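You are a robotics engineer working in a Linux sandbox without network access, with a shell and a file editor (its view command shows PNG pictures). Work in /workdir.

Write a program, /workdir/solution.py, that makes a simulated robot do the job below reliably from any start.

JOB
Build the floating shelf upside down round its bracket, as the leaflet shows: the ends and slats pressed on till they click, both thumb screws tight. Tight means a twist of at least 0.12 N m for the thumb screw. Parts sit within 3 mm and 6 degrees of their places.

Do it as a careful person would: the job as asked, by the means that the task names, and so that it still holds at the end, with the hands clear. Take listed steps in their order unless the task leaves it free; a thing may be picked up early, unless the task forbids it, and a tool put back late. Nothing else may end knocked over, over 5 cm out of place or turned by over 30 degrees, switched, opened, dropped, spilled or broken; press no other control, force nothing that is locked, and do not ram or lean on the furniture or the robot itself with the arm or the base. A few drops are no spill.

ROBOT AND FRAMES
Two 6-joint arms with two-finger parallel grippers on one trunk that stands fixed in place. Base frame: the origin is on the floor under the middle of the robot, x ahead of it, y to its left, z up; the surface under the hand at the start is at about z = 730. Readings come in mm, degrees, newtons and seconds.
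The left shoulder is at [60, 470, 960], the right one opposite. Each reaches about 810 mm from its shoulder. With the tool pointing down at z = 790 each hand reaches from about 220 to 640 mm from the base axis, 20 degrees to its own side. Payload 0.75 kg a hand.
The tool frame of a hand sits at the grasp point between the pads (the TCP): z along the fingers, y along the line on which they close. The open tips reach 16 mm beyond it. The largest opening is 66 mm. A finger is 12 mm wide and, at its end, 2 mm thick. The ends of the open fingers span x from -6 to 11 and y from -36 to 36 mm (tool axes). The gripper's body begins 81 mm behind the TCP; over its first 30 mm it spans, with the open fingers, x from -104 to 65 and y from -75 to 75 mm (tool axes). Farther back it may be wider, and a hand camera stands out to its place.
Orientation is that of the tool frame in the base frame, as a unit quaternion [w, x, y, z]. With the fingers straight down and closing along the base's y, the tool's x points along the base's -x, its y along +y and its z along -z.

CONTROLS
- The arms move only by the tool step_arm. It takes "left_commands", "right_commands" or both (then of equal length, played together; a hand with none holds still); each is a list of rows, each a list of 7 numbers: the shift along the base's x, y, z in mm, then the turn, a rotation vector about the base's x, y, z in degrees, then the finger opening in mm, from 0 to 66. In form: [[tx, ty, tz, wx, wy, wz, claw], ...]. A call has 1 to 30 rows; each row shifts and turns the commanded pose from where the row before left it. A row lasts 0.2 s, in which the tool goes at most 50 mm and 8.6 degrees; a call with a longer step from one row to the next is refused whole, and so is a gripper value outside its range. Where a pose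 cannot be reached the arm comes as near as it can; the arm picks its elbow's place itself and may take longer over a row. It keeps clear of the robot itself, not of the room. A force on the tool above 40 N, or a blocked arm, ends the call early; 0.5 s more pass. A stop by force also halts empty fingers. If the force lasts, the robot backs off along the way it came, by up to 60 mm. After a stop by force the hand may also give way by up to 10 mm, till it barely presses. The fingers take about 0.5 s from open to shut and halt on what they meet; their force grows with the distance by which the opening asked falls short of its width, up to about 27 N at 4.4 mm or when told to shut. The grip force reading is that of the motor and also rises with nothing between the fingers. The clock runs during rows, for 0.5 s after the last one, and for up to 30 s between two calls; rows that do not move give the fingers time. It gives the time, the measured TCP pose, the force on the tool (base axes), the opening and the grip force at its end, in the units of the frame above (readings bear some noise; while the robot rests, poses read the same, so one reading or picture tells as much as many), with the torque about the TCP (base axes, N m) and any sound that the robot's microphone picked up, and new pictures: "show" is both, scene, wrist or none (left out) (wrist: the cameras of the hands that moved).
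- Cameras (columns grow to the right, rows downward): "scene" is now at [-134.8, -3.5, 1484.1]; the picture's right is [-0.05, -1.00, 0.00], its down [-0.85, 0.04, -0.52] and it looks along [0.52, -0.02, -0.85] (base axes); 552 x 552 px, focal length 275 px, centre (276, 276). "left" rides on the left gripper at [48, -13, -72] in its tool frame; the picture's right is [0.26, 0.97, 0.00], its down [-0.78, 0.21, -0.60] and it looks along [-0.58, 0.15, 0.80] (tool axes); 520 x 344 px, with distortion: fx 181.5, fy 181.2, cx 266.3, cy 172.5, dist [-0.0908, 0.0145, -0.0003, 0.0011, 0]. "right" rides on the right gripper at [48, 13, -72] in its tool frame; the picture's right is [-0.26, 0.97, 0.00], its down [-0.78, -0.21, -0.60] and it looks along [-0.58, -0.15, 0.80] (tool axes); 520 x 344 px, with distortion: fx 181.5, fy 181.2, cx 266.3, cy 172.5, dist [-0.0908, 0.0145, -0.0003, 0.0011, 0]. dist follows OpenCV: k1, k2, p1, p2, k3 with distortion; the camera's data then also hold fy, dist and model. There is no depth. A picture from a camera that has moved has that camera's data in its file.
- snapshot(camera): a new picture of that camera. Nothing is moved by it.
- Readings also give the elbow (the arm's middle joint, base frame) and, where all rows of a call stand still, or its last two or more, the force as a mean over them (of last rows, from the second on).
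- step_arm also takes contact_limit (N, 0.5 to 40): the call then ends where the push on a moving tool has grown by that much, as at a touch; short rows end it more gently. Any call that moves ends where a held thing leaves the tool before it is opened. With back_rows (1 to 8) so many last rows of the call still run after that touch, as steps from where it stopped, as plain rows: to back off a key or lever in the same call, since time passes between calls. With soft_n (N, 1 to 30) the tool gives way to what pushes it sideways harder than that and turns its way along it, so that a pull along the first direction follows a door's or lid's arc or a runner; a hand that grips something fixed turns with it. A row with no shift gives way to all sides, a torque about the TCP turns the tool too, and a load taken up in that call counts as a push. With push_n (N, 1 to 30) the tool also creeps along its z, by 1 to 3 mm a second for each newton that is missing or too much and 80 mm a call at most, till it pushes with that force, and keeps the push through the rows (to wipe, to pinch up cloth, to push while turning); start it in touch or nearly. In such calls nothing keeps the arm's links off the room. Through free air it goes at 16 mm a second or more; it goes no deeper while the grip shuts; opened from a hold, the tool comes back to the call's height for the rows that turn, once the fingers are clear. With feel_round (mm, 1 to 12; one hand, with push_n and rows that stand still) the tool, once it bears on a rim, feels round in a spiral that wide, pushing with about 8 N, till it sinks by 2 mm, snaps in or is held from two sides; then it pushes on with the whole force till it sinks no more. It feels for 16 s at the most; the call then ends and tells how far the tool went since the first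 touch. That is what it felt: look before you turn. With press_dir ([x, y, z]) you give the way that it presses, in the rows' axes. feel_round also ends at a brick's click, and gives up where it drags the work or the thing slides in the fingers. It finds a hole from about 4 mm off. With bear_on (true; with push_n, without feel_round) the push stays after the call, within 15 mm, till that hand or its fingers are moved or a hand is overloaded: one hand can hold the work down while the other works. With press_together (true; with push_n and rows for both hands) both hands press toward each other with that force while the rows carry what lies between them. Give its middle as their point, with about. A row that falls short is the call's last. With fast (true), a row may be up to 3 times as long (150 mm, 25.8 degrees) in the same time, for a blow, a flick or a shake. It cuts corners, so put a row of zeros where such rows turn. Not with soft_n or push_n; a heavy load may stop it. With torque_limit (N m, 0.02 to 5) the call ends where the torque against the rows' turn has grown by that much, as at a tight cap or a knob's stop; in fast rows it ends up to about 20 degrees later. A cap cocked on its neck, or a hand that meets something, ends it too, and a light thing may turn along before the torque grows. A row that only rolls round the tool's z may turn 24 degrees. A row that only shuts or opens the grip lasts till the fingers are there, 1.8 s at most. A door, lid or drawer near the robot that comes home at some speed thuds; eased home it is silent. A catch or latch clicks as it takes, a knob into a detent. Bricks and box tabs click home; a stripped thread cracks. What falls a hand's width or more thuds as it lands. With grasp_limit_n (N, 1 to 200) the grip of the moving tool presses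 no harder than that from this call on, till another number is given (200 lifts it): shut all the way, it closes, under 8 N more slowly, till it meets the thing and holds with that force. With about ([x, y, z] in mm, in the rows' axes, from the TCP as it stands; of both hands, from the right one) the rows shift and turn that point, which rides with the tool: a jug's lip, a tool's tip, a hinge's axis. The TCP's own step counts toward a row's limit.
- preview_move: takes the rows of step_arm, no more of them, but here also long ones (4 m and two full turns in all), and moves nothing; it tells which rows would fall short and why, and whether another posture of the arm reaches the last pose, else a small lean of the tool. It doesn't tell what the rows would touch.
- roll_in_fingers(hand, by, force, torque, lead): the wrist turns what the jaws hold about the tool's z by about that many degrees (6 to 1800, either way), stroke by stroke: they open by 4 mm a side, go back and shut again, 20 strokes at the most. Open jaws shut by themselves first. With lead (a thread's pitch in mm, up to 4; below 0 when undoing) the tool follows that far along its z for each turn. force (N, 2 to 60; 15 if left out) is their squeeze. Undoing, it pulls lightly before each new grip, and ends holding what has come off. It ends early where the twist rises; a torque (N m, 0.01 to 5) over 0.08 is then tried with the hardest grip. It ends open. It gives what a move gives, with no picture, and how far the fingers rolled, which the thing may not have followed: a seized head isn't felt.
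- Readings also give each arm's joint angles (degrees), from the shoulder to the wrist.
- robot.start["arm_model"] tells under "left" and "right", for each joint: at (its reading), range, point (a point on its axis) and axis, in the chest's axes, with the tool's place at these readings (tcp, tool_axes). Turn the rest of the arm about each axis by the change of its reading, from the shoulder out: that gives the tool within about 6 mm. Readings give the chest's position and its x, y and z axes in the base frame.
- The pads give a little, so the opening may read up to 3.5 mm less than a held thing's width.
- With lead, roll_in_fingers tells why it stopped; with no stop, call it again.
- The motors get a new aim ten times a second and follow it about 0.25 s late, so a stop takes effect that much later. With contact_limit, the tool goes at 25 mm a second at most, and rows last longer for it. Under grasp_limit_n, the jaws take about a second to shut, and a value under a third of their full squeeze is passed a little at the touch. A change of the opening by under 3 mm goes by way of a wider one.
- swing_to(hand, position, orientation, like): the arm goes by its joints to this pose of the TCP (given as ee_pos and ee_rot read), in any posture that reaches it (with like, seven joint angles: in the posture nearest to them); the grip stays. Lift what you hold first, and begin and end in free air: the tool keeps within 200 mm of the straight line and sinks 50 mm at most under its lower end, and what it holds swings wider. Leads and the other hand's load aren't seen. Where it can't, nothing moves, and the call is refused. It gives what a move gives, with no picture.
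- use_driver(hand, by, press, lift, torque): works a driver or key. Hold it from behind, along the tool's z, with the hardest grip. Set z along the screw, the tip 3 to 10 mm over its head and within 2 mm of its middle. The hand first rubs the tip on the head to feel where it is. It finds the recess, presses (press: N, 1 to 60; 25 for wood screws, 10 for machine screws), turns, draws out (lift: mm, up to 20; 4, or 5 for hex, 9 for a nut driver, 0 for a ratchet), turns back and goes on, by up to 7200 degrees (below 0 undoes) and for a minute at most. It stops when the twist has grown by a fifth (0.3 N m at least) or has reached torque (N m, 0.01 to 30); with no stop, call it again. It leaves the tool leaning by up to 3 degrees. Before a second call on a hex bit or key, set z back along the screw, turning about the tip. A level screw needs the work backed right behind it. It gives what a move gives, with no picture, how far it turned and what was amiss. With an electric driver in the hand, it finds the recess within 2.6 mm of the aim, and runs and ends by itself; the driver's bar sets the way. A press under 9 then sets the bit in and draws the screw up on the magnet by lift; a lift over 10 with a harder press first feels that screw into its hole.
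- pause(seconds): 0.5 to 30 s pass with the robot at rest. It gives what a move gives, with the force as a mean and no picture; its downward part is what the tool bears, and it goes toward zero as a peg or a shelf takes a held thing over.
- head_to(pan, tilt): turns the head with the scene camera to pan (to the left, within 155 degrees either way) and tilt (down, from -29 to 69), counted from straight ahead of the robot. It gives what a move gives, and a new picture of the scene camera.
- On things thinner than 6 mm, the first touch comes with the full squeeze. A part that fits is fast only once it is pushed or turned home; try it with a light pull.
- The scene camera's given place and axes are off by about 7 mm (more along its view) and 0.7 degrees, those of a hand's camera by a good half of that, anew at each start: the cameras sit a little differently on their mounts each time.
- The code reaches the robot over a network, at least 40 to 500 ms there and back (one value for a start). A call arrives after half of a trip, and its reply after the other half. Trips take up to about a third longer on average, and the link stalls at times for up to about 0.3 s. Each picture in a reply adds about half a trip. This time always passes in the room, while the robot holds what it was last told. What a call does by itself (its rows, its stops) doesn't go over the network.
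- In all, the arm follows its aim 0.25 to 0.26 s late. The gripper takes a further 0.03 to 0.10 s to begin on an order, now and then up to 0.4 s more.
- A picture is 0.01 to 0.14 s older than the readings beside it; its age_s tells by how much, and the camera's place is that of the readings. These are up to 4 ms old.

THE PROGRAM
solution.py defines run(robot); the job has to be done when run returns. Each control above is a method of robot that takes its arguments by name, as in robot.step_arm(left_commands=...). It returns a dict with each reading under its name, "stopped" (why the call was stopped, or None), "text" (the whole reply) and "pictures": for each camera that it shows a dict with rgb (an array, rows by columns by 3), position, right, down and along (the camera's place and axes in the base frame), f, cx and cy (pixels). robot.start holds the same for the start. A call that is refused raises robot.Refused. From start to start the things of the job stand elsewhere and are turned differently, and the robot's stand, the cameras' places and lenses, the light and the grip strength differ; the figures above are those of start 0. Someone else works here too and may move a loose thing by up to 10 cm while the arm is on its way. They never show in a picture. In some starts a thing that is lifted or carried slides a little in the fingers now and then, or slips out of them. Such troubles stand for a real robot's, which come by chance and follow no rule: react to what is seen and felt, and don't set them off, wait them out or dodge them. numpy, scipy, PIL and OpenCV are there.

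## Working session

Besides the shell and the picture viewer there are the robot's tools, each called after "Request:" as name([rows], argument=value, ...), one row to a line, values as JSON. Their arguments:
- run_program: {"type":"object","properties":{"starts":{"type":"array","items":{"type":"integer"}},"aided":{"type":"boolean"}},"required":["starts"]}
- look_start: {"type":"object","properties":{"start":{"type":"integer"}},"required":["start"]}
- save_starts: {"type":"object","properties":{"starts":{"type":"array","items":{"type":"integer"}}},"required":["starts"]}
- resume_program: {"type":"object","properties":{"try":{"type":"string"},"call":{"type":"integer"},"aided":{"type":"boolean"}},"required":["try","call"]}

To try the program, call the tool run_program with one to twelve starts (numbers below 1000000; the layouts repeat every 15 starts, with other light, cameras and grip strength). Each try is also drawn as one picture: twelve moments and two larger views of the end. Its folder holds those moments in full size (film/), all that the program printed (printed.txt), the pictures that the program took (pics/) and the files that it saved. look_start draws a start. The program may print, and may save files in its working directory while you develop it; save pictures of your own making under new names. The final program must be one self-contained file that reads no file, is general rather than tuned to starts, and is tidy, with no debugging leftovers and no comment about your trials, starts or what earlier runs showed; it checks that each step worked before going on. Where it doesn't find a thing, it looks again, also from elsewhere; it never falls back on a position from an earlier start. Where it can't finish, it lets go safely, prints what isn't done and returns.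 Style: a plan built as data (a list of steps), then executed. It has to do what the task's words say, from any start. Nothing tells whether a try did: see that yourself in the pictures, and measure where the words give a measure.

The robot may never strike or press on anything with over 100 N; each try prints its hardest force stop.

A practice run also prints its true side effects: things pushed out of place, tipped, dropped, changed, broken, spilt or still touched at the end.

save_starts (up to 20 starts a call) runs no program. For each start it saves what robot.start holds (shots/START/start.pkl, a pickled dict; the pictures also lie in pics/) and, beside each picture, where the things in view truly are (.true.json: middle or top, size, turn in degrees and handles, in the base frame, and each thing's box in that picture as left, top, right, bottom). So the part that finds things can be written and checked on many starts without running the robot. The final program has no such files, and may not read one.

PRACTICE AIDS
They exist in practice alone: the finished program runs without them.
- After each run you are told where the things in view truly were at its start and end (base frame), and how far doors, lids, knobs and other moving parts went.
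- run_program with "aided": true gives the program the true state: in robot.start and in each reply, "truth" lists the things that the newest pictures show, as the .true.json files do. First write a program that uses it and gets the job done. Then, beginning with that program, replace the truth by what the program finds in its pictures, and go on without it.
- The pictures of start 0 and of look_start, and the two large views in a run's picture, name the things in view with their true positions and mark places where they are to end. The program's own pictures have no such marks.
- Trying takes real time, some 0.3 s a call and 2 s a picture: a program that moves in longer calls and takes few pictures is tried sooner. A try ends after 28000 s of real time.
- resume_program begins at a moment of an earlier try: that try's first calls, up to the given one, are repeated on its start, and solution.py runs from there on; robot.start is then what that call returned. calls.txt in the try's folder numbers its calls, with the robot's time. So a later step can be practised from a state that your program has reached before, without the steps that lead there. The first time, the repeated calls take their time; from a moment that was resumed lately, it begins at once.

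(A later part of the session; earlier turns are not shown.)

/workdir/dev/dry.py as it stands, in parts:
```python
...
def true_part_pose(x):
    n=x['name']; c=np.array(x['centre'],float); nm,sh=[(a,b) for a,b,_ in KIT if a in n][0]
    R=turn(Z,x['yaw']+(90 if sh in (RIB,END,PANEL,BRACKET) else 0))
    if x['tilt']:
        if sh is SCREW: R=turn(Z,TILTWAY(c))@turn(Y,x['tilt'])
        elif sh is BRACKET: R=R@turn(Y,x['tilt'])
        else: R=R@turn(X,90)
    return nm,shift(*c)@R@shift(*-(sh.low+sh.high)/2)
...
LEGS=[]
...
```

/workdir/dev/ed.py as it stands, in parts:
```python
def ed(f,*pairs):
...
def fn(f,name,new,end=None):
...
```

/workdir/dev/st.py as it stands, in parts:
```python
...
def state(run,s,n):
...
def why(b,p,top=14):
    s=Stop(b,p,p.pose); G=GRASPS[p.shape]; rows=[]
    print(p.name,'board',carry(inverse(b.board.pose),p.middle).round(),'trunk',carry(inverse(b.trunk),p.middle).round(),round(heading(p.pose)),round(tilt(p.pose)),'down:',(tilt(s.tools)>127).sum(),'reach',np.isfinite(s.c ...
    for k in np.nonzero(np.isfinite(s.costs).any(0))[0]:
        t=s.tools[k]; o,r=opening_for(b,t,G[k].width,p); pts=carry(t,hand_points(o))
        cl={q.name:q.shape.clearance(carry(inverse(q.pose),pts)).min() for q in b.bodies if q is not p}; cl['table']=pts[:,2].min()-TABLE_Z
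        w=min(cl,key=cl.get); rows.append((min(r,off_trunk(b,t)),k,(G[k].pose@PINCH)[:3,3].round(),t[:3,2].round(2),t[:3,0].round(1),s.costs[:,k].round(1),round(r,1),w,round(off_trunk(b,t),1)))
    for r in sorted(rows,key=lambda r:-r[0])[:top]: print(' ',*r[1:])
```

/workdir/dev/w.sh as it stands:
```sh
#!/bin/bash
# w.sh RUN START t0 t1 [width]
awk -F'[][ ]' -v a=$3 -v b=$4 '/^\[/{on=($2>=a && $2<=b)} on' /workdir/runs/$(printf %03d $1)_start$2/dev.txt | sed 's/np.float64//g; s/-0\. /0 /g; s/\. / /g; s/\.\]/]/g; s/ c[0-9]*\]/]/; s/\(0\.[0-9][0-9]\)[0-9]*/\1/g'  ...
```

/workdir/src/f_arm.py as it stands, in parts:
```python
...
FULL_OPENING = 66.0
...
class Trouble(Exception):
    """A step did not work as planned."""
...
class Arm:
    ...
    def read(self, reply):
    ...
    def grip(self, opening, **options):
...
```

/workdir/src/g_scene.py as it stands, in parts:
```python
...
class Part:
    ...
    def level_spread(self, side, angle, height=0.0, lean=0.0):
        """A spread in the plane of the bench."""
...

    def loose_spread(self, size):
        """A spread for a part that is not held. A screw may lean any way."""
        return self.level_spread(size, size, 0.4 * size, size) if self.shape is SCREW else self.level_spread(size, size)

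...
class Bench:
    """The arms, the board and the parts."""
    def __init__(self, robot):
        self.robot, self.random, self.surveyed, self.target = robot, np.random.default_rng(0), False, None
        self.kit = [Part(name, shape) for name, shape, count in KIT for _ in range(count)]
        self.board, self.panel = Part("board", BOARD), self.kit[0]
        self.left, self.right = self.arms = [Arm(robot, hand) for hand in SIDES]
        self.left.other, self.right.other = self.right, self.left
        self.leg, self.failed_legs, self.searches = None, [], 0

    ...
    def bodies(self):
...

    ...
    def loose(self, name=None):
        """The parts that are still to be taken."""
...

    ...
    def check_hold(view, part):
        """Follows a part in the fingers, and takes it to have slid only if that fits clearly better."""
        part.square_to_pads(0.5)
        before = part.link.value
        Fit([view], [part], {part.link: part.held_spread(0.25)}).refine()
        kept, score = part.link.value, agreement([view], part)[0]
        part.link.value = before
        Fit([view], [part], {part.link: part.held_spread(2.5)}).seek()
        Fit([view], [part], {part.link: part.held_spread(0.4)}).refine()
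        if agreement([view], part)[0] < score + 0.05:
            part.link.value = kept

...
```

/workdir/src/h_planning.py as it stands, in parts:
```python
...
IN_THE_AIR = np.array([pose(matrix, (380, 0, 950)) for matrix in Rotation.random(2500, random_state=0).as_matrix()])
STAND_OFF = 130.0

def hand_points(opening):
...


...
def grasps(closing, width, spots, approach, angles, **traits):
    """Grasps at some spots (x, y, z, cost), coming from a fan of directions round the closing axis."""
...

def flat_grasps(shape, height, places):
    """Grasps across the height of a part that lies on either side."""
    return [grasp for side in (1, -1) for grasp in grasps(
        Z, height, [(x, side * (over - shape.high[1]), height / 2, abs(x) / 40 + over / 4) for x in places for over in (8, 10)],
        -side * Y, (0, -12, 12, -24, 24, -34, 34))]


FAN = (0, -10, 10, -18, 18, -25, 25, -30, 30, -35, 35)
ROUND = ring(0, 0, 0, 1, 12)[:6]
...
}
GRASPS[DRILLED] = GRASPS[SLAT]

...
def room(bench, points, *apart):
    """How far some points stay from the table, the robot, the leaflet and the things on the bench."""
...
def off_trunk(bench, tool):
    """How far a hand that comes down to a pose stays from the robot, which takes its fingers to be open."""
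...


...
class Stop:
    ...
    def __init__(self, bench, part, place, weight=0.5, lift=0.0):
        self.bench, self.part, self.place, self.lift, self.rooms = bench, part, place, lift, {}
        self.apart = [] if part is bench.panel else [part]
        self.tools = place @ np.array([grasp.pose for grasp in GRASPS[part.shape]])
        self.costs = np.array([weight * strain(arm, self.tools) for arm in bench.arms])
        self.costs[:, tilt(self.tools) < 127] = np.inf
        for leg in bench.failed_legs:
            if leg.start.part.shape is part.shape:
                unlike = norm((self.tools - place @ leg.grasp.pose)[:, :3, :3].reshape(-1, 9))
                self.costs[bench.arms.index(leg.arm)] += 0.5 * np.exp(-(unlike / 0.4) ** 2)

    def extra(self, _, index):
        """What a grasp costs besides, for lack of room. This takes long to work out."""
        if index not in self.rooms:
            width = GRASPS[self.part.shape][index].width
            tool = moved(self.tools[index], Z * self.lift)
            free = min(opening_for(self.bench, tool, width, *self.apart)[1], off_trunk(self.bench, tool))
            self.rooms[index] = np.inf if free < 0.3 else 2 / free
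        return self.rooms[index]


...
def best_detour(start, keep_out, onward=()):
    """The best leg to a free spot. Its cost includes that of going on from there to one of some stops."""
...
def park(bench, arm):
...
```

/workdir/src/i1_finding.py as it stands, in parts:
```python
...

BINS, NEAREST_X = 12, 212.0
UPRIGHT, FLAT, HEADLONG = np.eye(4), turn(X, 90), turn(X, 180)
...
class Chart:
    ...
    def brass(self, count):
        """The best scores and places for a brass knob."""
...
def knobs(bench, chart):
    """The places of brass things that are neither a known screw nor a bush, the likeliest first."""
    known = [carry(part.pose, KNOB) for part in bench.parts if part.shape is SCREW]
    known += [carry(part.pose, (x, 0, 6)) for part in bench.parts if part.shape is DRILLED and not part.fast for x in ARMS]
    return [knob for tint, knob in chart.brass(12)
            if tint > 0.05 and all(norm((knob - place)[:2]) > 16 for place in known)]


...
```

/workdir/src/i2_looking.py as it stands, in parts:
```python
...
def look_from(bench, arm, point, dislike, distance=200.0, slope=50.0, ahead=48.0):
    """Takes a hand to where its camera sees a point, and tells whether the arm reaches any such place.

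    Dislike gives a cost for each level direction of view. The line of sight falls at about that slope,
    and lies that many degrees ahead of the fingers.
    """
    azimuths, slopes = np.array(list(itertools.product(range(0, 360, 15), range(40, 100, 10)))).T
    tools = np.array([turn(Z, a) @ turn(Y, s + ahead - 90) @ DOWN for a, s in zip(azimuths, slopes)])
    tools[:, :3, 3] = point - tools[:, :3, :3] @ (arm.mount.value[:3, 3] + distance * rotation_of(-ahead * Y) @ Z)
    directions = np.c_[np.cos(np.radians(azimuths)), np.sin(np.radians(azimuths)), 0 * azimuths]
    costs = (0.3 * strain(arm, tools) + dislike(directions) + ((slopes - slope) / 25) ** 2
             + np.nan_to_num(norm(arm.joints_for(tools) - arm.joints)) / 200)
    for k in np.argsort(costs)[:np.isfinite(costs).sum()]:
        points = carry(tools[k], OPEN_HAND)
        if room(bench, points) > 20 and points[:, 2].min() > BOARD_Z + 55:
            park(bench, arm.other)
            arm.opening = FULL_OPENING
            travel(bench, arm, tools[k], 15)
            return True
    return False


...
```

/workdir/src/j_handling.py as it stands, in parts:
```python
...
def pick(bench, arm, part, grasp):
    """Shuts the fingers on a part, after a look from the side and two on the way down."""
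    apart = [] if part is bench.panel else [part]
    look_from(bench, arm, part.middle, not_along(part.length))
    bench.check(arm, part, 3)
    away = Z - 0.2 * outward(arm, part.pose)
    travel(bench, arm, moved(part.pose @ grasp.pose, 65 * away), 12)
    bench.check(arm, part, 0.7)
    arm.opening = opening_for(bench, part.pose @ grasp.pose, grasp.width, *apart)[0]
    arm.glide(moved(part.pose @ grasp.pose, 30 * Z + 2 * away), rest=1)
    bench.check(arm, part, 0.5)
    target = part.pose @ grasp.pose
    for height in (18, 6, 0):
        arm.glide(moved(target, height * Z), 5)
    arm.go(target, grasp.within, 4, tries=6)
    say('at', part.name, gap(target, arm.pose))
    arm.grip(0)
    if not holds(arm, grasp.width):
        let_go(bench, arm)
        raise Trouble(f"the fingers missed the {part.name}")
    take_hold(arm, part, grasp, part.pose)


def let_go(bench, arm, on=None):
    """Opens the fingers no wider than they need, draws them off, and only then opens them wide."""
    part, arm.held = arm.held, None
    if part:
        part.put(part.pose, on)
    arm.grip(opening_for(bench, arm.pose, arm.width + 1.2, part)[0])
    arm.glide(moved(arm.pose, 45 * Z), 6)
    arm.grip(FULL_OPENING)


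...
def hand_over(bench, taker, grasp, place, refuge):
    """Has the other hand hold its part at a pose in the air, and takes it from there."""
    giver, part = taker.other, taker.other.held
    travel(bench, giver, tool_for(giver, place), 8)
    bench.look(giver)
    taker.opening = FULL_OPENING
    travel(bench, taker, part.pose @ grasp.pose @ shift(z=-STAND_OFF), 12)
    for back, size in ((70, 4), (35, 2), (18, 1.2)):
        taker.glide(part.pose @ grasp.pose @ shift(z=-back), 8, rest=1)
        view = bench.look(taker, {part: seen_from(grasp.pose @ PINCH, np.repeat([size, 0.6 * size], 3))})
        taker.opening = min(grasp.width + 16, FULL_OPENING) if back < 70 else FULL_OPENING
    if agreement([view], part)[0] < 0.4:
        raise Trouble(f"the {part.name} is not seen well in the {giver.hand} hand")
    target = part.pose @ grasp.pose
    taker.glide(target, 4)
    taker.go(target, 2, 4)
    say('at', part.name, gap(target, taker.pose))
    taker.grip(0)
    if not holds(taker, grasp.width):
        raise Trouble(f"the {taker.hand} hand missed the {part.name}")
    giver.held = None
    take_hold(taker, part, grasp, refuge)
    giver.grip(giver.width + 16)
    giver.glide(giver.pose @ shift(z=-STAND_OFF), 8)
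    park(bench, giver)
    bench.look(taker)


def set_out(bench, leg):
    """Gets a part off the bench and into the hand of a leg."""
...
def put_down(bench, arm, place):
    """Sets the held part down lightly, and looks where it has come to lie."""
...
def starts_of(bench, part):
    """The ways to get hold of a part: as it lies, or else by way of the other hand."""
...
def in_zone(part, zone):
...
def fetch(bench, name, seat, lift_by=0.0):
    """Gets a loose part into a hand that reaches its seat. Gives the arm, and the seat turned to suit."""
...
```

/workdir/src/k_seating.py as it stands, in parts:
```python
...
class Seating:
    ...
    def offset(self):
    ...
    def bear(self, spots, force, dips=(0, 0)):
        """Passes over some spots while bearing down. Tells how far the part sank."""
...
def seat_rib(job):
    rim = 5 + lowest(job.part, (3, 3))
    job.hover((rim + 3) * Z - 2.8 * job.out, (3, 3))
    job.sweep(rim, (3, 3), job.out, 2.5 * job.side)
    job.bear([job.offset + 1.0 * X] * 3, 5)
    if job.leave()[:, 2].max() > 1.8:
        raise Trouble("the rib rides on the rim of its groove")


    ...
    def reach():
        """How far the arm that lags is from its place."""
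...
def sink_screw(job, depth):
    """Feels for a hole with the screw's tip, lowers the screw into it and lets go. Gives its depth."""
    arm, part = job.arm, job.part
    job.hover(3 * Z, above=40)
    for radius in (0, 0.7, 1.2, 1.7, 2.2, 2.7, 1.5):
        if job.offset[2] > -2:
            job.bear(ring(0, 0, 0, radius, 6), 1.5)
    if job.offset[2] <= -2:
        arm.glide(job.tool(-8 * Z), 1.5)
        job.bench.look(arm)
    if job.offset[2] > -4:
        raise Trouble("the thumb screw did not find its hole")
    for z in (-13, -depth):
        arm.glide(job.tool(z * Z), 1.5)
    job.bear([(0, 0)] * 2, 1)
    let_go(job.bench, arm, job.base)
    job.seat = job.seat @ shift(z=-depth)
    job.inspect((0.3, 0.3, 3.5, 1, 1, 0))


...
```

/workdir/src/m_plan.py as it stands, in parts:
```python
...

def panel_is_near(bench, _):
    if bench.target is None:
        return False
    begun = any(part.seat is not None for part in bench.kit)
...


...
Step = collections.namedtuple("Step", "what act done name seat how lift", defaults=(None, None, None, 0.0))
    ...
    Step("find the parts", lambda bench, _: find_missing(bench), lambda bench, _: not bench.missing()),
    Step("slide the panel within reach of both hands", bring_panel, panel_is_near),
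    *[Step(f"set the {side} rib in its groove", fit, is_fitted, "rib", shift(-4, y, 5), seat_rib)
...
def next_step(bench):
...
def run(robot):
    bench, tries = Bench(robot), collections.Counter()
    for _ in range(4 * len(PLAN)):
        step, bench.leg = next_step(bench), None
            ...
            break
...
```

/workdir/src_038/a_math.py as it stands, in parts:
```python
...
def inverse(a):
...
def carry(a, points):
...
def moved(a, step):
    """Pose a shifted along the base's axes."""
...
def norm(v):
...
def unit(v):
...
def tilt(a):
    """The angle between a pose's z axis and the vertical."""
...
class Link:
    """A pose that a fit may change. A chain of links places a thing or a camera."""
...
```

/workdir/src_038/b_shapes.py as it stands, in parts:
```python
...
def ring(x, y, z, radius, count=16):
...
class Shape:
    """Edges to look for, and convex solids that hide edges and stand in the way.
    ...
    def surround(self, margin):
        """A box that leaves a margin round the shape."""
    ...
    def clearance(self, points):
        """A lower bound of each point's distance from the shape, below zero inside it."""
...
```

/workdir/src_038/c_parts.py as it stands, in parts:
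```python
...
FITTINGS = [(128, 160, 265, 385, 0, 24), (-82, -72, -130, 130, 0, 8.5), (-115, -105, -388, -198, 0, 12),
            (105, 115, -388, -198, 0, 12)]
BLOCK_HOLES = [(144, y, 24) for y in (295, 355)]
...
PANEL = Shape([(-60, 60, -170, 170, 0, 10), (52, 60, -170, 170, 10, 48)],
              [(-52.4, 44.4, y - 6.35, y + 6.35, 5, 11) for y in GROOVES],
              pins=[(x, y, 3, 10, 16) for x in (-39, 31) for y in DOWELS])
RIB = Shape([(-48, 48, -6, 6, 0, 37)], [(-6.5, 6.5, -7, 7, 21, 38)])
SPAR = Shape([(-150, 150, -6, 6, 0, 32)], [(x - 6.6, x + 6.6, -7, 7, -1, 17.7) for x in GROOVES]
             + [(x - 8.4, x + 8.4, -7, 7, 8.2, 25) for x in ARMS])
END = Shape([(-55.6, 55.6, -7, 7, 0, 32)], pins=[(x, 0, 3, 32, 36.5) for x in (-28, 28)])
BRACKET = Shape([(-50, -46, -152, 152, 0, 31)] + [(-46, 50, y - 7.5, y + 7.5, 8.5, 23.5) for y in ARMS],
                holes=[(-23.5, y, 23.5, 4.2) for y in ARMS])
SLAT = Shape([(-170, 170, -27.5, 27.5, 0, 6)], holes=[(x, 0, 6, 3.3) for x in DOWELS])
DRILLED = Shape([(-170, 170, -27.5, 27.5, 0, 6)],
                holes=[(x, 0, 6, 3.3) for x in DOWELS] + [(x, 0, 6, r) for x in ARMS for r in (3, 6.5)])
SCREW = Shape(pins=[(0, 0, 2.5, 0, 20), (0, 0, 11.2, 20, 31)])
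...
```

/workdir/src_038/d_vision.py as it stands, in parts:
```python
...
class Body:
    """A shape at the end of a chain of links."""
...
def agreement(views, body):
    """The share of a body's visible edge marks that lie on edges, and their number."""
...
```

```bash
cd /workdir; export OMP_NUM_THREADS=1 OPENBLAS_NUM_THREADS=1; cp -r src src_040; cat > /tmp/e.py <<'E'
exec(open('/workdir/dev/ed.py').read())
fn('h_','flat_grasps','''
def flat_grasps(shape, closing, width, spots, angles):
    """Grasps at some spots (x, z, cost) of a part that lies on either side."""
    return [grasp for side in (1, -1) for grasp in grasps(
        closing, width, [(x, side * (deep - shape.high[1]), z, cost + deep / 4) for x, z, cost in spots for deep in (8, 10)],
        -side * Y, angles)]


def knob_grasps(closing):
    """Grasps of a screw's knob. Those cost more in which the knob hides the shank from the hand's camera."""
    result = grasps(closing, 22.4, [(0, 0, 27.5, 0), (0, 0, 30, 1), (0, 0, 24.5, 2)], -Z, fan(15, 28, 38, 48))
    for grasp in result:
        aside = np.degrees(np.arccos(unit(carry(grasp.pose, CAMERA))[2]))
        grasp.cost += np.interp(aside, (24, 33), (2.5, 0))
    return result


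def fan(*angles):
    return [0, *(side * angle for angle in angles for side in (-1, 1))]
''')
t=open('/workdir/src/h_planning.py').read()
a=t.index('FAN = (0'); b=t.index('GRASPS[DRILLED]')
t=t[:a]+'''FAN, FLAT_FAN = fan(10, 18, 25, 30, 35), fan(12, 24, 34)
GRASPS = {
    RIB: grasps(Y, 12, [(x, 0, z, z > 25) for x in (-19, 19) for z in (22, 28)] + [(-36, 0, 24, 3), (36, 0, 24, 3)], -Z, FAN)
    + flat_grasps(RIB, Z, 37, [(x, 18.5, abs(x) / 40) for x in (-26, -14, 14, 26)], FLAT_FAN)
    + flat_grasps(RIB, X, 41.5, [(x, z, 1) for x in (-27.25, 27.25) for z in (32, 35)], FLAT_FAN),
    END: grasps(Y, 14, [(x, 0, z, z > 20) for x in (-22, 22) for z in (18, 24)] + [(-42, 0, 20, 3), (42, 0, 20, 3)], -Z, FAN)
    + flat_grasps(END, Z, 32, [(x, 16, 0) for x in (-14, 14)], FLAT_FAN),
    SPAR: grasps(Y, 12, [(x, 0, z, abs(x) / 30 + (z > 20)) for x in (-85, -30, 30, 85) for z in (18, 24)], -Z, FAN)
    + flat_grasps(SPAR, Z, 32, [(x, 16, abs(x) / 40) for x in (-85, -30, 30, 85)], FLAT_FAN)
    + flat_grasps(SPAR, X, 46.8, [(x, z, 3) for x in (-30, 30) for z in (3, 7)], FLAT_FAN),
    BRACKET: grasps(X, 4, [(-48, y, 17, abs(y) / 15) for y in (-20, 20)], -Z, FAN, droop=0.6),
    SLAT: grasps(Y, 55, [(x, 0, 8.5, abs(x) / 20) for x in (-30, 0, 30)], -Z, FAN[:5], droop=0.3, within=1.2),
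    SCREW: [grasp for closing in ring(0, 0, 0, 1, 24)[:12]
            for grasp in knob_grasps(closing) + grasps(closing, 5, [(0, 0, 9, 0)], Z, fan(18, 33, 48))],
    PANEL: grasps(X, 8, [(56, y, 36, abs(y) / 100) for y in range(-150, 151, 50)], -Z, FAN)
    + grasps(Y, 47.3, [(x, y, z, 2) for x in (-36, 0) for y in (-30, 30) for z in (12.5, 13.8)], -Z, FAN),
}
'''+t[b:]
open('/workdir/src/h_planning.py','w').write(t)
ed('h_','STAND_OFF = 130.0','STAND_OFF, CAMERA = 130.0, (48, 0, -72)')
fn('h_','opening_for','''
def opening_for(bench, tool, width, body, *apart):
    """The opening that leaves the most room between the fingers, a body and all else, and that room."""
    choices = []
    for opening in np.unique(np.minimum(width + np.array([5, 8, 11, 15]), FULL_OPENING)):
        points = carry(tool, hand_points(opening))
        own = body.shape.clearance(carry(inverse(body.pose), points)).min()
        choices.append((opening, min(room(bench, points, *apart), own) if own > 1 else -9))
    return max(choices, key=lambda choice: np.ceil(2 * choice[1]) + choice[0] / 100)
''')
fn('h_','extra',None) if 0 else None
ed('h_','''            free = min(opening_for(self.bench, tool, width, *self.apart)[1], off_trunk(self.bench, tool))
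            self.rooms[index] = np.inf if free < 0.3 else 2 / free
''','''            body = Body(self.part.shape, [Link(moved(self.place, Z * self.lift))])
            clear = off_trunk(self.bench, tool)
            free = min(clear, opening_for(self.bench, tool, width, body, *self.apart)[1]) if clear > 0.3 else -9
            self.rooms[index] = np.inf if free < -2.5 else 2 / free if free > 0.3 else 20 - 4 * free
''','''"""What a grasp costs besides, for lack of room. This takes long to work out."""''','''"""What a grasp costs besides, for lack of room. As a last resort a finger may brush something."""''',
'self.apart = [] if part is bench.panel else [part]','self.apart = [part]')
ed('j_','''    apart = [] if part is bench.panel else [part]
    look_from''','''    park(bench, arm.other)
    look_from''','grasp.width, *apart)[0]','grasp.width, part, part)[0]',
'''    arm.grip(opening_for(bench, arm.pose, arm.width + 1.2, part)[0])
''','''    arm.grip(opening_for(bench, arm.pose, arm.width + 1.2, part, part)[0] if part else arm.width + 10)
''','giver.grip(giver.width + 16)','giver.grip(opening_for(bench, giver.pose, giver.width + 1.2, part, part)[0])')
fn('j_','clear','''
def carry_off(bench, part, zone):
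    """Takes a part to a free spot outside a zone, which is a list of bodies."""
    leg = next((leg for start in starts_of(bench, part) if (leg := best_detour(start, zone)).arm), None)
    if leg is None:
        raise Trouble(f"there is no other place for the {part.name}")
    set_out(bench, leg)
    put_down(bench, leg.arm, leg.goal.place)


def clear(bench, zone, parts):
    for part in parts:
        if in_zone(part, zone):
            carry_off(bench, part, zone)
''')
ed('m_','''def panel_is_near(''','''def perched(bench):
    """The thumb screws that hang on the edge of their block, from where they may fall and roll out of reach."""
    block, holes = Body(Shape(FITTINGS[:1]).surround(2), bench.board.chain), carry(bench.board.pose, BLOCK_HOLES)
    return [part for part in bench.loose("thumb screw") if tilt(part.pose) < 30 and in_zone(part, [block])
            and norm(holes - part.middle)[:].min() > 10]


def screws_are_safe(bench, step):
    return bench.tries[step.what] > 1 or not perched(bench)


def panel_is_near('''.replace('norm(holes - part.middle)[:].min() > 10','norm((holes - part.middle)[:, :2]).min() > 6'),
'''    Step("slide the panel''','''    Step("stand the thumb screws safely", lambda bench, _: carry_off(bench, perched(bench)[0], []), screws_are_safe),
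    Step("slide the panel''','''    bench, tries = Bench(robot), collections.Counter()
''','''    bench = Bench(robot)
    tries = bench.tries
''')
ed('g_','self.leg, self.failed_legs, self.searches = None, [], 0','self.leg, self.failed_legs, self.searches, self.tries = None, [], 0, collections.Counter()',
'''self.level_spread(size, size, 0.4 * size, size) if''','''self.level_spread(size, size, 0.4 * size, 0.4 * size) if''',
'''        kept, score = part.link.value, agreement([view], part)[0]
        part.link.value = before''','''        kept, (score, count) = part.link.value, agreement([view], part)
        part.link.value = before''','< score + 0.05:','< score + max(0.05, 5 / (count + 1)):')
ed('k_','.max() > 1.8:','.max() > 3:','''    for radius in (0, 0.7, 1.2, 1.7, 2.2, 2.7, 1.5):
        if job.offset[2] > -2:
            job.bear(ring(0, 0, 0, radius, 6), 1.5)
''','''    for radius in (0, 0.8, 1.5, 2.2, 2.9, 3.6, 4.3, 5, 3.2, 1.5):
        if job.offset[2] > -2:
            job.bear(ring(0, 0, 0, radius, 6 + int(radius)), 1.5)
''')
ed('i1_','''    return [knob for tint, knob in chart.brass(12)
            if tint > 0.05 and all(''','''    return [knob for tint, knob in chart.brass(12) if carry(inverse(bench.board.pose), knob)[1] > OTHER_KIT_Y
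            and tint > 0.05 and all(''','BINS, NEAREST_X = 12, 212.0','BINS, NEAREST_X, OTHER_KIT_Y = 12, 212.0, -462.0')
E
python /tmp/e.py; sed -i 's/opening_for(b,t,G\[k\].width,p)/opening_for(b,t,G[k].width,p,p)/' dev/st.py
cat > /tmp/a.py <<'E'
exec(open('/workdir/dev/st.py').read())
for run,s,n,name in ((40,20,58,'rib'),(40,29,82,'rib'),(40,22,242,'thumb screw'),(40,23,257,'thumb screw')):
    b=state(run,s,n); why(b,b.loose(name)[0],5); t=time.process_time(); LEGS.clear()
    step=next_step(b); print(step.what)
    try: fetch(b,step.name,step.seat,step.lift)
    except Trouble as e: print(e)
    print(LEGS,time.process_time()-t)
E
timeout 500 python /tmp/a.py
```

```text
rib board [-197.   76.   -3.] trunk [279.  69. 736.] -92 90 down: 224 reach [216 110]
  399 [-27.   4.  35.] [-0.  0. -1.] [-1.  0.  0.] [ 0. inf] 3.2 table 14.2
  455 [27.  4. 35.] [-0.  0. -1.] [-1.  0.  0.] [0.  0.2] 3.2 table 13.9
  401 [-27.   4.  35.] [-0.21  0.01 -0.98] [-1.   0.   0.2] [ 0. inf] 2.8 table 27.0
  457 [27.  4. 35.] [-0.21  0.01 -0.98] [-1.   0.   0.2] [0.  0.6] 2.8 table 26.7
  370 [-27.   4.  32.] [-0.  0. -1.] [ 1. -0. -0.] [ 0. inf] 2.6 table 18.4
set the left rib in its groove
['PASSr:L17>(-112,336)', 'r:L2'] 15.409194731000001
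rib board [-195.  327.   -3.] trunk [232. 278. 733.] -89 90 down: 224 reach [172   0]
  370 [-27.   4.  32.] [-0. -0. -1.] [ 1.  0. -0.] [1.1 inf] 2.6 table 5.6
  372 [-27.   4.  32.] [-0.21 -0.   -0.98] [ 1.   0.  -0.2] [0.2 inf] 2.6 table 16.3
  400 [-27.   4.  35.] [-0.21 -0.   -0.98] [ 1.   0.  -0.2] [0.2 inf] 2.6 table 13.4
  426 [27.  4. 32.] [-0. -0. -1.] [ 1.  0. -0.] [0.7 inf] 2.6 table 6.1
  428 [27.  4. 32.] [-0.21 -0.   -0.98] [ 1.   0.  -0.2] [0.1 inf] 2.6 table 16.3
set the left rib in its groove
['PASSr:R16>(-112,15)', 'r:L1'] 9.725679988
thumb screw board [181. 335.   4.] trunk [652. 239. 743.] -166 40 down: 408 reach [219   0]
  364 [ 0.  0. 30.] [ 0.2   0.05 -0.98] [ 1.  -0.1  0.2] [1.4 inf] -0.4 board 318.3
  451 [ 0.  0. 24.] [ 0.21 -0.07 -0.98] [-1.  -0.2 -0.2] [1.3 inf] -0.5 board 365.6
  343 [ 0.  0. 27.] [ 0.42  0.04 -0.91] [-0.9  0.1 -0.4] [0.3 inf] -0.7 board 340.6
  433 [ 0.  0. 30.] [ 0.21 -0.07 -0.98] [-1.  -0.2 -0.2] [1.2 inf] -1.3 board 362.0
  361 [ 0.  0. 30.] [ 0.42  0.04 -0.91] [-0.9  0.1 -0.4] [0.3 inf] -2.3 board 339.0
put the left thumb screw in
['t:L25'] 3.9107972490000016
thumb screw board [223. 330.   6.] trunk [699. 173. 746.] 0 175 down: 168 reach [3 0]
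  678 [0. 0. 9.] [ 0.58 -0.53 -0.62] [ 0.4 -0.5  0.8] [1.2 inf] 3.1 board 361.8
  542 [0. 0. 9.] [ 0.77 -0.2  -0.6 ] [ 0.6 -0.2  0.8] [1.7 inf] -2.8 board 327.4
  679 [0. 0. 9.] [ 0.58 -0.53 -0.62] [-0.4  0.5 -0.8] [1.2 inf] -8.1 board 377.6
put the left thumb screw in
['PASSt:R11'] 4.643188887999997
```

```bash
cd /workdir; export OMP_NUM_THREADS=1 OPENBLAS_NUM_THREADS=1; sed -i 's/        else: R=R@turn(X,90)/        elif sh is RIB: R=turn(Z,-90)@turn(X,90)\n        else: R=R@turn(X,90)/' dev/dry.py; (timeout 570 python dev/dry.py 0 1 2 3 4 5 6 7 > /tmp/d1.txt 2>&1 &) ; timeout 570 python dev/dry.py 8 9 10 11 12 13 14 > /tmp/d2.txt 2>&1; sleep 10; cat /tmp/d1.txt /tmp/d2.txt;  dev/w.sh 40 23 296 340 220; dev/w.sh 40 29 225 305 220
```

```text
0 21s t:L4>(144,295) DRAG5:3 r:L5>(-112,32) r:R1 r:L3 r:L1 s:L3 e:L5>(-112,0) e:R1 e:L1 b:R2 p:R2 d:R1 t:L5 t:L1
1 18s r:L2>(-112,0) t:L3>(144,295) DRAG-30:3 r:R1 r:L1 r:L1 s:L2 e:L5>(-112,16) e:R1 e:L1 b:L2 p:R4 d:R2 t:L2 t:L1
2 21s t:L3>(144,355) DRAG-30:inf r:L5>(-112,0) r:R1 r:L3 r:L1 s:L4 e:L5>(-112,0) e:R1 e:L1 b:R2 p:R4 d:R2 t:L7 t:L2
3 12s r:L2>(-112,0) DRAG-30:inf r:R1 r:L3 r:L1 s:L4 e:L5>(-112,16) e:R1 e:L1 b:R2 p:R4 d:R2 t:L6 t:L2
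4 50s e:L2>(-48,208) DRAG-30:inf r:L5>(-112,16) r:R1 r:L3 r:L1 PASSs:L23>(-16,304) s:L4 e:L4>(-112,16) e:R1 e:L1 b:R2 p:R4 d:R2 t:L6 t:L2
5 27s r:L2>(-112,0) DRAG-30:inf PASSr:R21>(-112,-176) r:R1 r:R1 r:L1 s:L4 e:L5>(-112,0) e:R1 e:L1 b:R2 p:R4 d:R2 t:L6 t:L2
6 105s DRAG35:4 r:L5>(-112,32) r:R1 r:L5>(-112,32) r:R1 r:L2 s:L5 e:L6>(-112,192) e:R2 e:L1 b:R2 p:R3 d:R2 t:L5>(-16,144) t:R2 t:L1
7 57s b:R5>(-104,27) DRAG35:4 r:L5>(-112,64) r:R1 r:L6>(-112,32) r:R1 r:L2 s:L5 e:L5>(-112,32) e:R1 e:L1 b:R2 p:R3 d:R2 t:L6>(-16,144) t:R2 t:L8
8 41s t:L5>(144,355) t:L6>(144,295) DRAG-30:3 r:L5>(-96,176) r:R1 r:L5>(-112,176) r:R1 r:L5>(-160,304) r:R2 s:R5 e:L5>(-112,224) e:R1 e:L3 b:R2 p:R1 d:R1 t:L8>(-15,79) t:R1 t:L4
9 7s e:R2>(-112,-16) DRAG35:2 r:R2 r:L5 r:L2 s:L4 e:R1 e:L1 b:R2 p:R2 d:R1 t:L7 t:L2
10 50s b:R6>(-104,-27) DRAG-30:inf r:L5>(-112,0) r:R1 r:L3 r:L2 s:L4 e:L5>(-112,-16) e:R1 e:L1 b:R2 p:R4 d:R2 PASSt:R9 t:L1
11 61s DRAG35:2 r:L5>(-112,16) r:R1 r:L5 r:L2 s:L4 e:L5>(-160,240) e:R1 e:L1 b:R2 p:R2 d:R1 PASSt:R9 t:L2
12 71s DRAG5:6 r:L5>(-112,32) r:R1 r:L7 r:L2 s:L5 e:L5>(-112,0) e:R1 e:L1 b:R2 p:R4 d:R2 t:L7 t:L1
13 41s s:L5>(32,272) DRAG55:4 r:R1 r:L7 r:L2 s:L5 e:L6>(-96,192) e:R2 e:L1 b:R2 p:R4 d:R2 t:L7 t:L2
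14 36s t:L2>(144,295) e:L2>(32,304) t:L3>(144,355) DRAG5:3 PASSr:R16>(-112,16) r:R1 r:L3 r:L1 s:L3 e:L5>(-112,0) e:R1 e:L1 b:R2 p:R2 d:R1 t:L6 t:L1
[297]  look 54 r 0.2s [0.2 0.2 -0.2 0 -0.1 0] P0.67/159 B0.56/169 rib:0.62/155[0.6 0.1 -0.4 -0.5 0.3 0.6] E[-3 -11.5 -0.6] t0.6/0
[301]  look 55 r 0.3s [0.1 0.3 0 0.2 -0.1 -0.1] P0.73/479 B0.63/39 panel:0.73/479[0.1 0.5 0 0 0 0.3] E[-9 -14.3 0] t0.0/0 rib:0.71/153[0.2 0 -0.4 0 0.2 0] E[-10.4 -13.4 -0.1] t3.4/3
[303]  look 56 r 0.2s [-0.1 0.1 -0.3 -0.1 0 -0] P0.73/453 B0.59/40 rib:0.69/153[0.2 0 -0.3 -0.1 0.1 -0.1] E[-10.5 -13.7 -0.9] t4.7/4
[304]  look 57 r 0.2s [0.1 0.1 -0.1 0.1 0 -0] P0.72/425 B0.52/37 rib:0.65/151[0 0 -0.1 0 -0.1 0.1] E[-10.8 -13.6 -0.7] t4.4/4
[306] hover [-2.43 -1.39 10.83] [-3.92 -3.29 8.86]
[307]  bear [-1.91 -1.09] 3 [-2.9 -1.6 5.5 -3.3 3.2 0.1] r(464,191,757)y-179t0 r(485,-244,769)y-91t4 r(348,247,757)y-103t0
[309]  bear [-1.22 -0.69] 4.50 [-2.3 0.6 1.2 -2 2.3 0.2] r(464,191,757)y-179t0 r(485,-242,765)y-91t3 r(348,247,757)y-103t0
[311]  bear [-0.52 -0.3] 4.50 [-0.8 0.4 1.1 -1.1 0.7 0] r(464,191,757)y-179t0 r(486,-243,765)y-91t3 r(348,247,757)y-103t0
[312]  bear [0.17 0.1] 4.50 [0.4 0.5 -2 -0.2 0 0.4] r(464,191,757)y-179t0 r(487,-243,762)y-91t0 r(348,247,757)y-103t0
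[314]  bear [0.17 0.1] 4.50 [0.7 0.6 -2.1 -0.1 -0.2 0.2] r(464,191,757)y-179t0 r(487,-243,762)y-91t0 r(348,247,757)y-103t0
[316]  bear [1.66 0.58] 5 [0.8 0.6 -2.1 -0.3 0 0.4] r(464,191,757)y-179t0 r(487,-243,762)y-91t0 r(348,247,757)y-103t0
[317]  bear [0.82 0.62] 1.00 [1.4 0.6 -2.2 -0.2 0.1 0.3] r(464,191,757)y-179t0 r(487,-243,762)y-91t0 r(348,247,757)y-103t0
[321]  look 58 r 0.2s [-0.9 -0.2 -0.4 0.1 0 0.1] P0.71/532 B0.54/93 panel:0.71/532[-0.3 0.3 0 0 0 -0.2] E[-9.2 -13.9 0] t0.0/0 ABS:brac1
[321]  look 59 r 0.2s [-0.2 0 -0.1 0 0 0] P0.70/535 B0.56/92 rib:0.85/110[0.2 -0.1 -0.4 0.3 0.2 -0] E[-11.1 -13.8 0.1] t0.4/0 ABS:brac2
[321] FINAL rib [0.18 -0.08 -0.41 0.35 0.18 -0] high -0.22 ((0.85), 110)
[321] ABSENT bracket
[321] STEP find the parts
[328]  look 60 r 0.1s [-0.7 -0.7 -0.7 0.2 0 0.1] P0.76/259 B0.54/340 
[332]  look 61 r 0.1s [-0.3 -0.3 0.2 0.1 0.2 0.1] P0.76/394 B0.44/286 
[337]  look 62 r 0.1s [0.4 0.1 -0.5 -0.1 0 0] P0.83/370 B0.50/211 
[337] found bracket 0.67 [365.22 -159.45 754.5] 0.00
[337] STEP set the middle rib in its groove
[337] LEG rib 5.08 left Stop [24 0 31 0 -170 -0] [409.05 12.37 739] 178.41
[230]  look 44 r 0.2s [1.1 0.1 0.9 -0.2 -0.2 0.1] P0.83/372 B0.22/111 panel:0.83/372[2.9 -0.4 0 0 0 -0.3] E[-5.7 -5.2 0] t0.0/0 ABS:thum2
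[234]  look 45 r 0.1s [-0.4 0 0.5 0 0.2 -0.1] P0.74/214 B0.46/256 panel:0.74/214[-0.9 0.6 0 0 0 0.4] E[-6.6 -4.7 0] t0.0/0 ABS:thum2
[236]  look 46 r 0.1s [0.1 -0.5 0.5 -0.1 -0.1 -0] P0.73/263 B0.48/137 panel:0.73/263[0 0.2 0 0 0 -0] E[-6.7 -4.5 0] t0.0/0 ABS:thum2
[240] at panel [0.61 -0.13 -0.9 -0.26 0.02 0.34]
[254]  look 47 r 0.2s [0.1 -1.2 -0.5 -0.4 0 -0.4] P0.71/272 B0.46/242 panel:0.71/272[-0.2 0 0 0 0 -0.5] E[-8.1 -4.1 0] t0.0/0 ABS:thum2
[254] ABSENT thumb screw
[254] STEP find the parts
[260]  look 48 l 0.2s [0.6 0.3 -0.5 0.2 0 0.1] P0.89/85 B0.65/192 
[264]  look 49 l 0.1s [0.1 -0.2 -0.4 0.2 0.1 -0] P0.80/120 B0.72/162 
[272]  look 50 l 0.1s [0.5 -0.2 0 0.1 -0.1 0.1] P0.70/114 B0.67/366 
[277]  look 51 l 0.2s [0.6 0 -0.4 0 0.1 -0.1] P0.80/140 B0.67/309 
[281]  look 52 l 0.2s [0.1 0.5 -0.4 0 0 -0.1] P0.00/0 B0.71/171 
[286]  look 53 l 0.2s [-0.2 -0.6 -0.3 0.1 0 0.1] P0.84/235 B0.77/250 
[286] screw [542.56 298.19 802] [((0.25), 93), ((0.25), 13), ((0.24), 15), ((0.24), 6), ((0.22), 7), ((0.22), 86)]
[295]  look 54 l 0.1s [-0.3 -0.1 -0.5 0 0.1 0] P0.90/38 B0.57/231 
[299]  look 55 l 0.1s [-0.2 -0.2 0 0.2 0 0] P0.76/83 B0.66/143 
[304]  look 56 l 0.1s [0.3 0 -0.2 0.1 0.1 -0] P0.87/353 B0.78/180 
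[304] screw [542.56 178.19 754] [((0.66), 82), ((0.65), 97), ((0.53), 38), ((0.51), 23), ((0.5), 15), ((0.5), 3)]
[304] STEP set the right rib in its groove
[304] LEG rib 4.91 left Stop [24 0 31 0 -170 -0] [305.72 -70.86 739] 90.28
```

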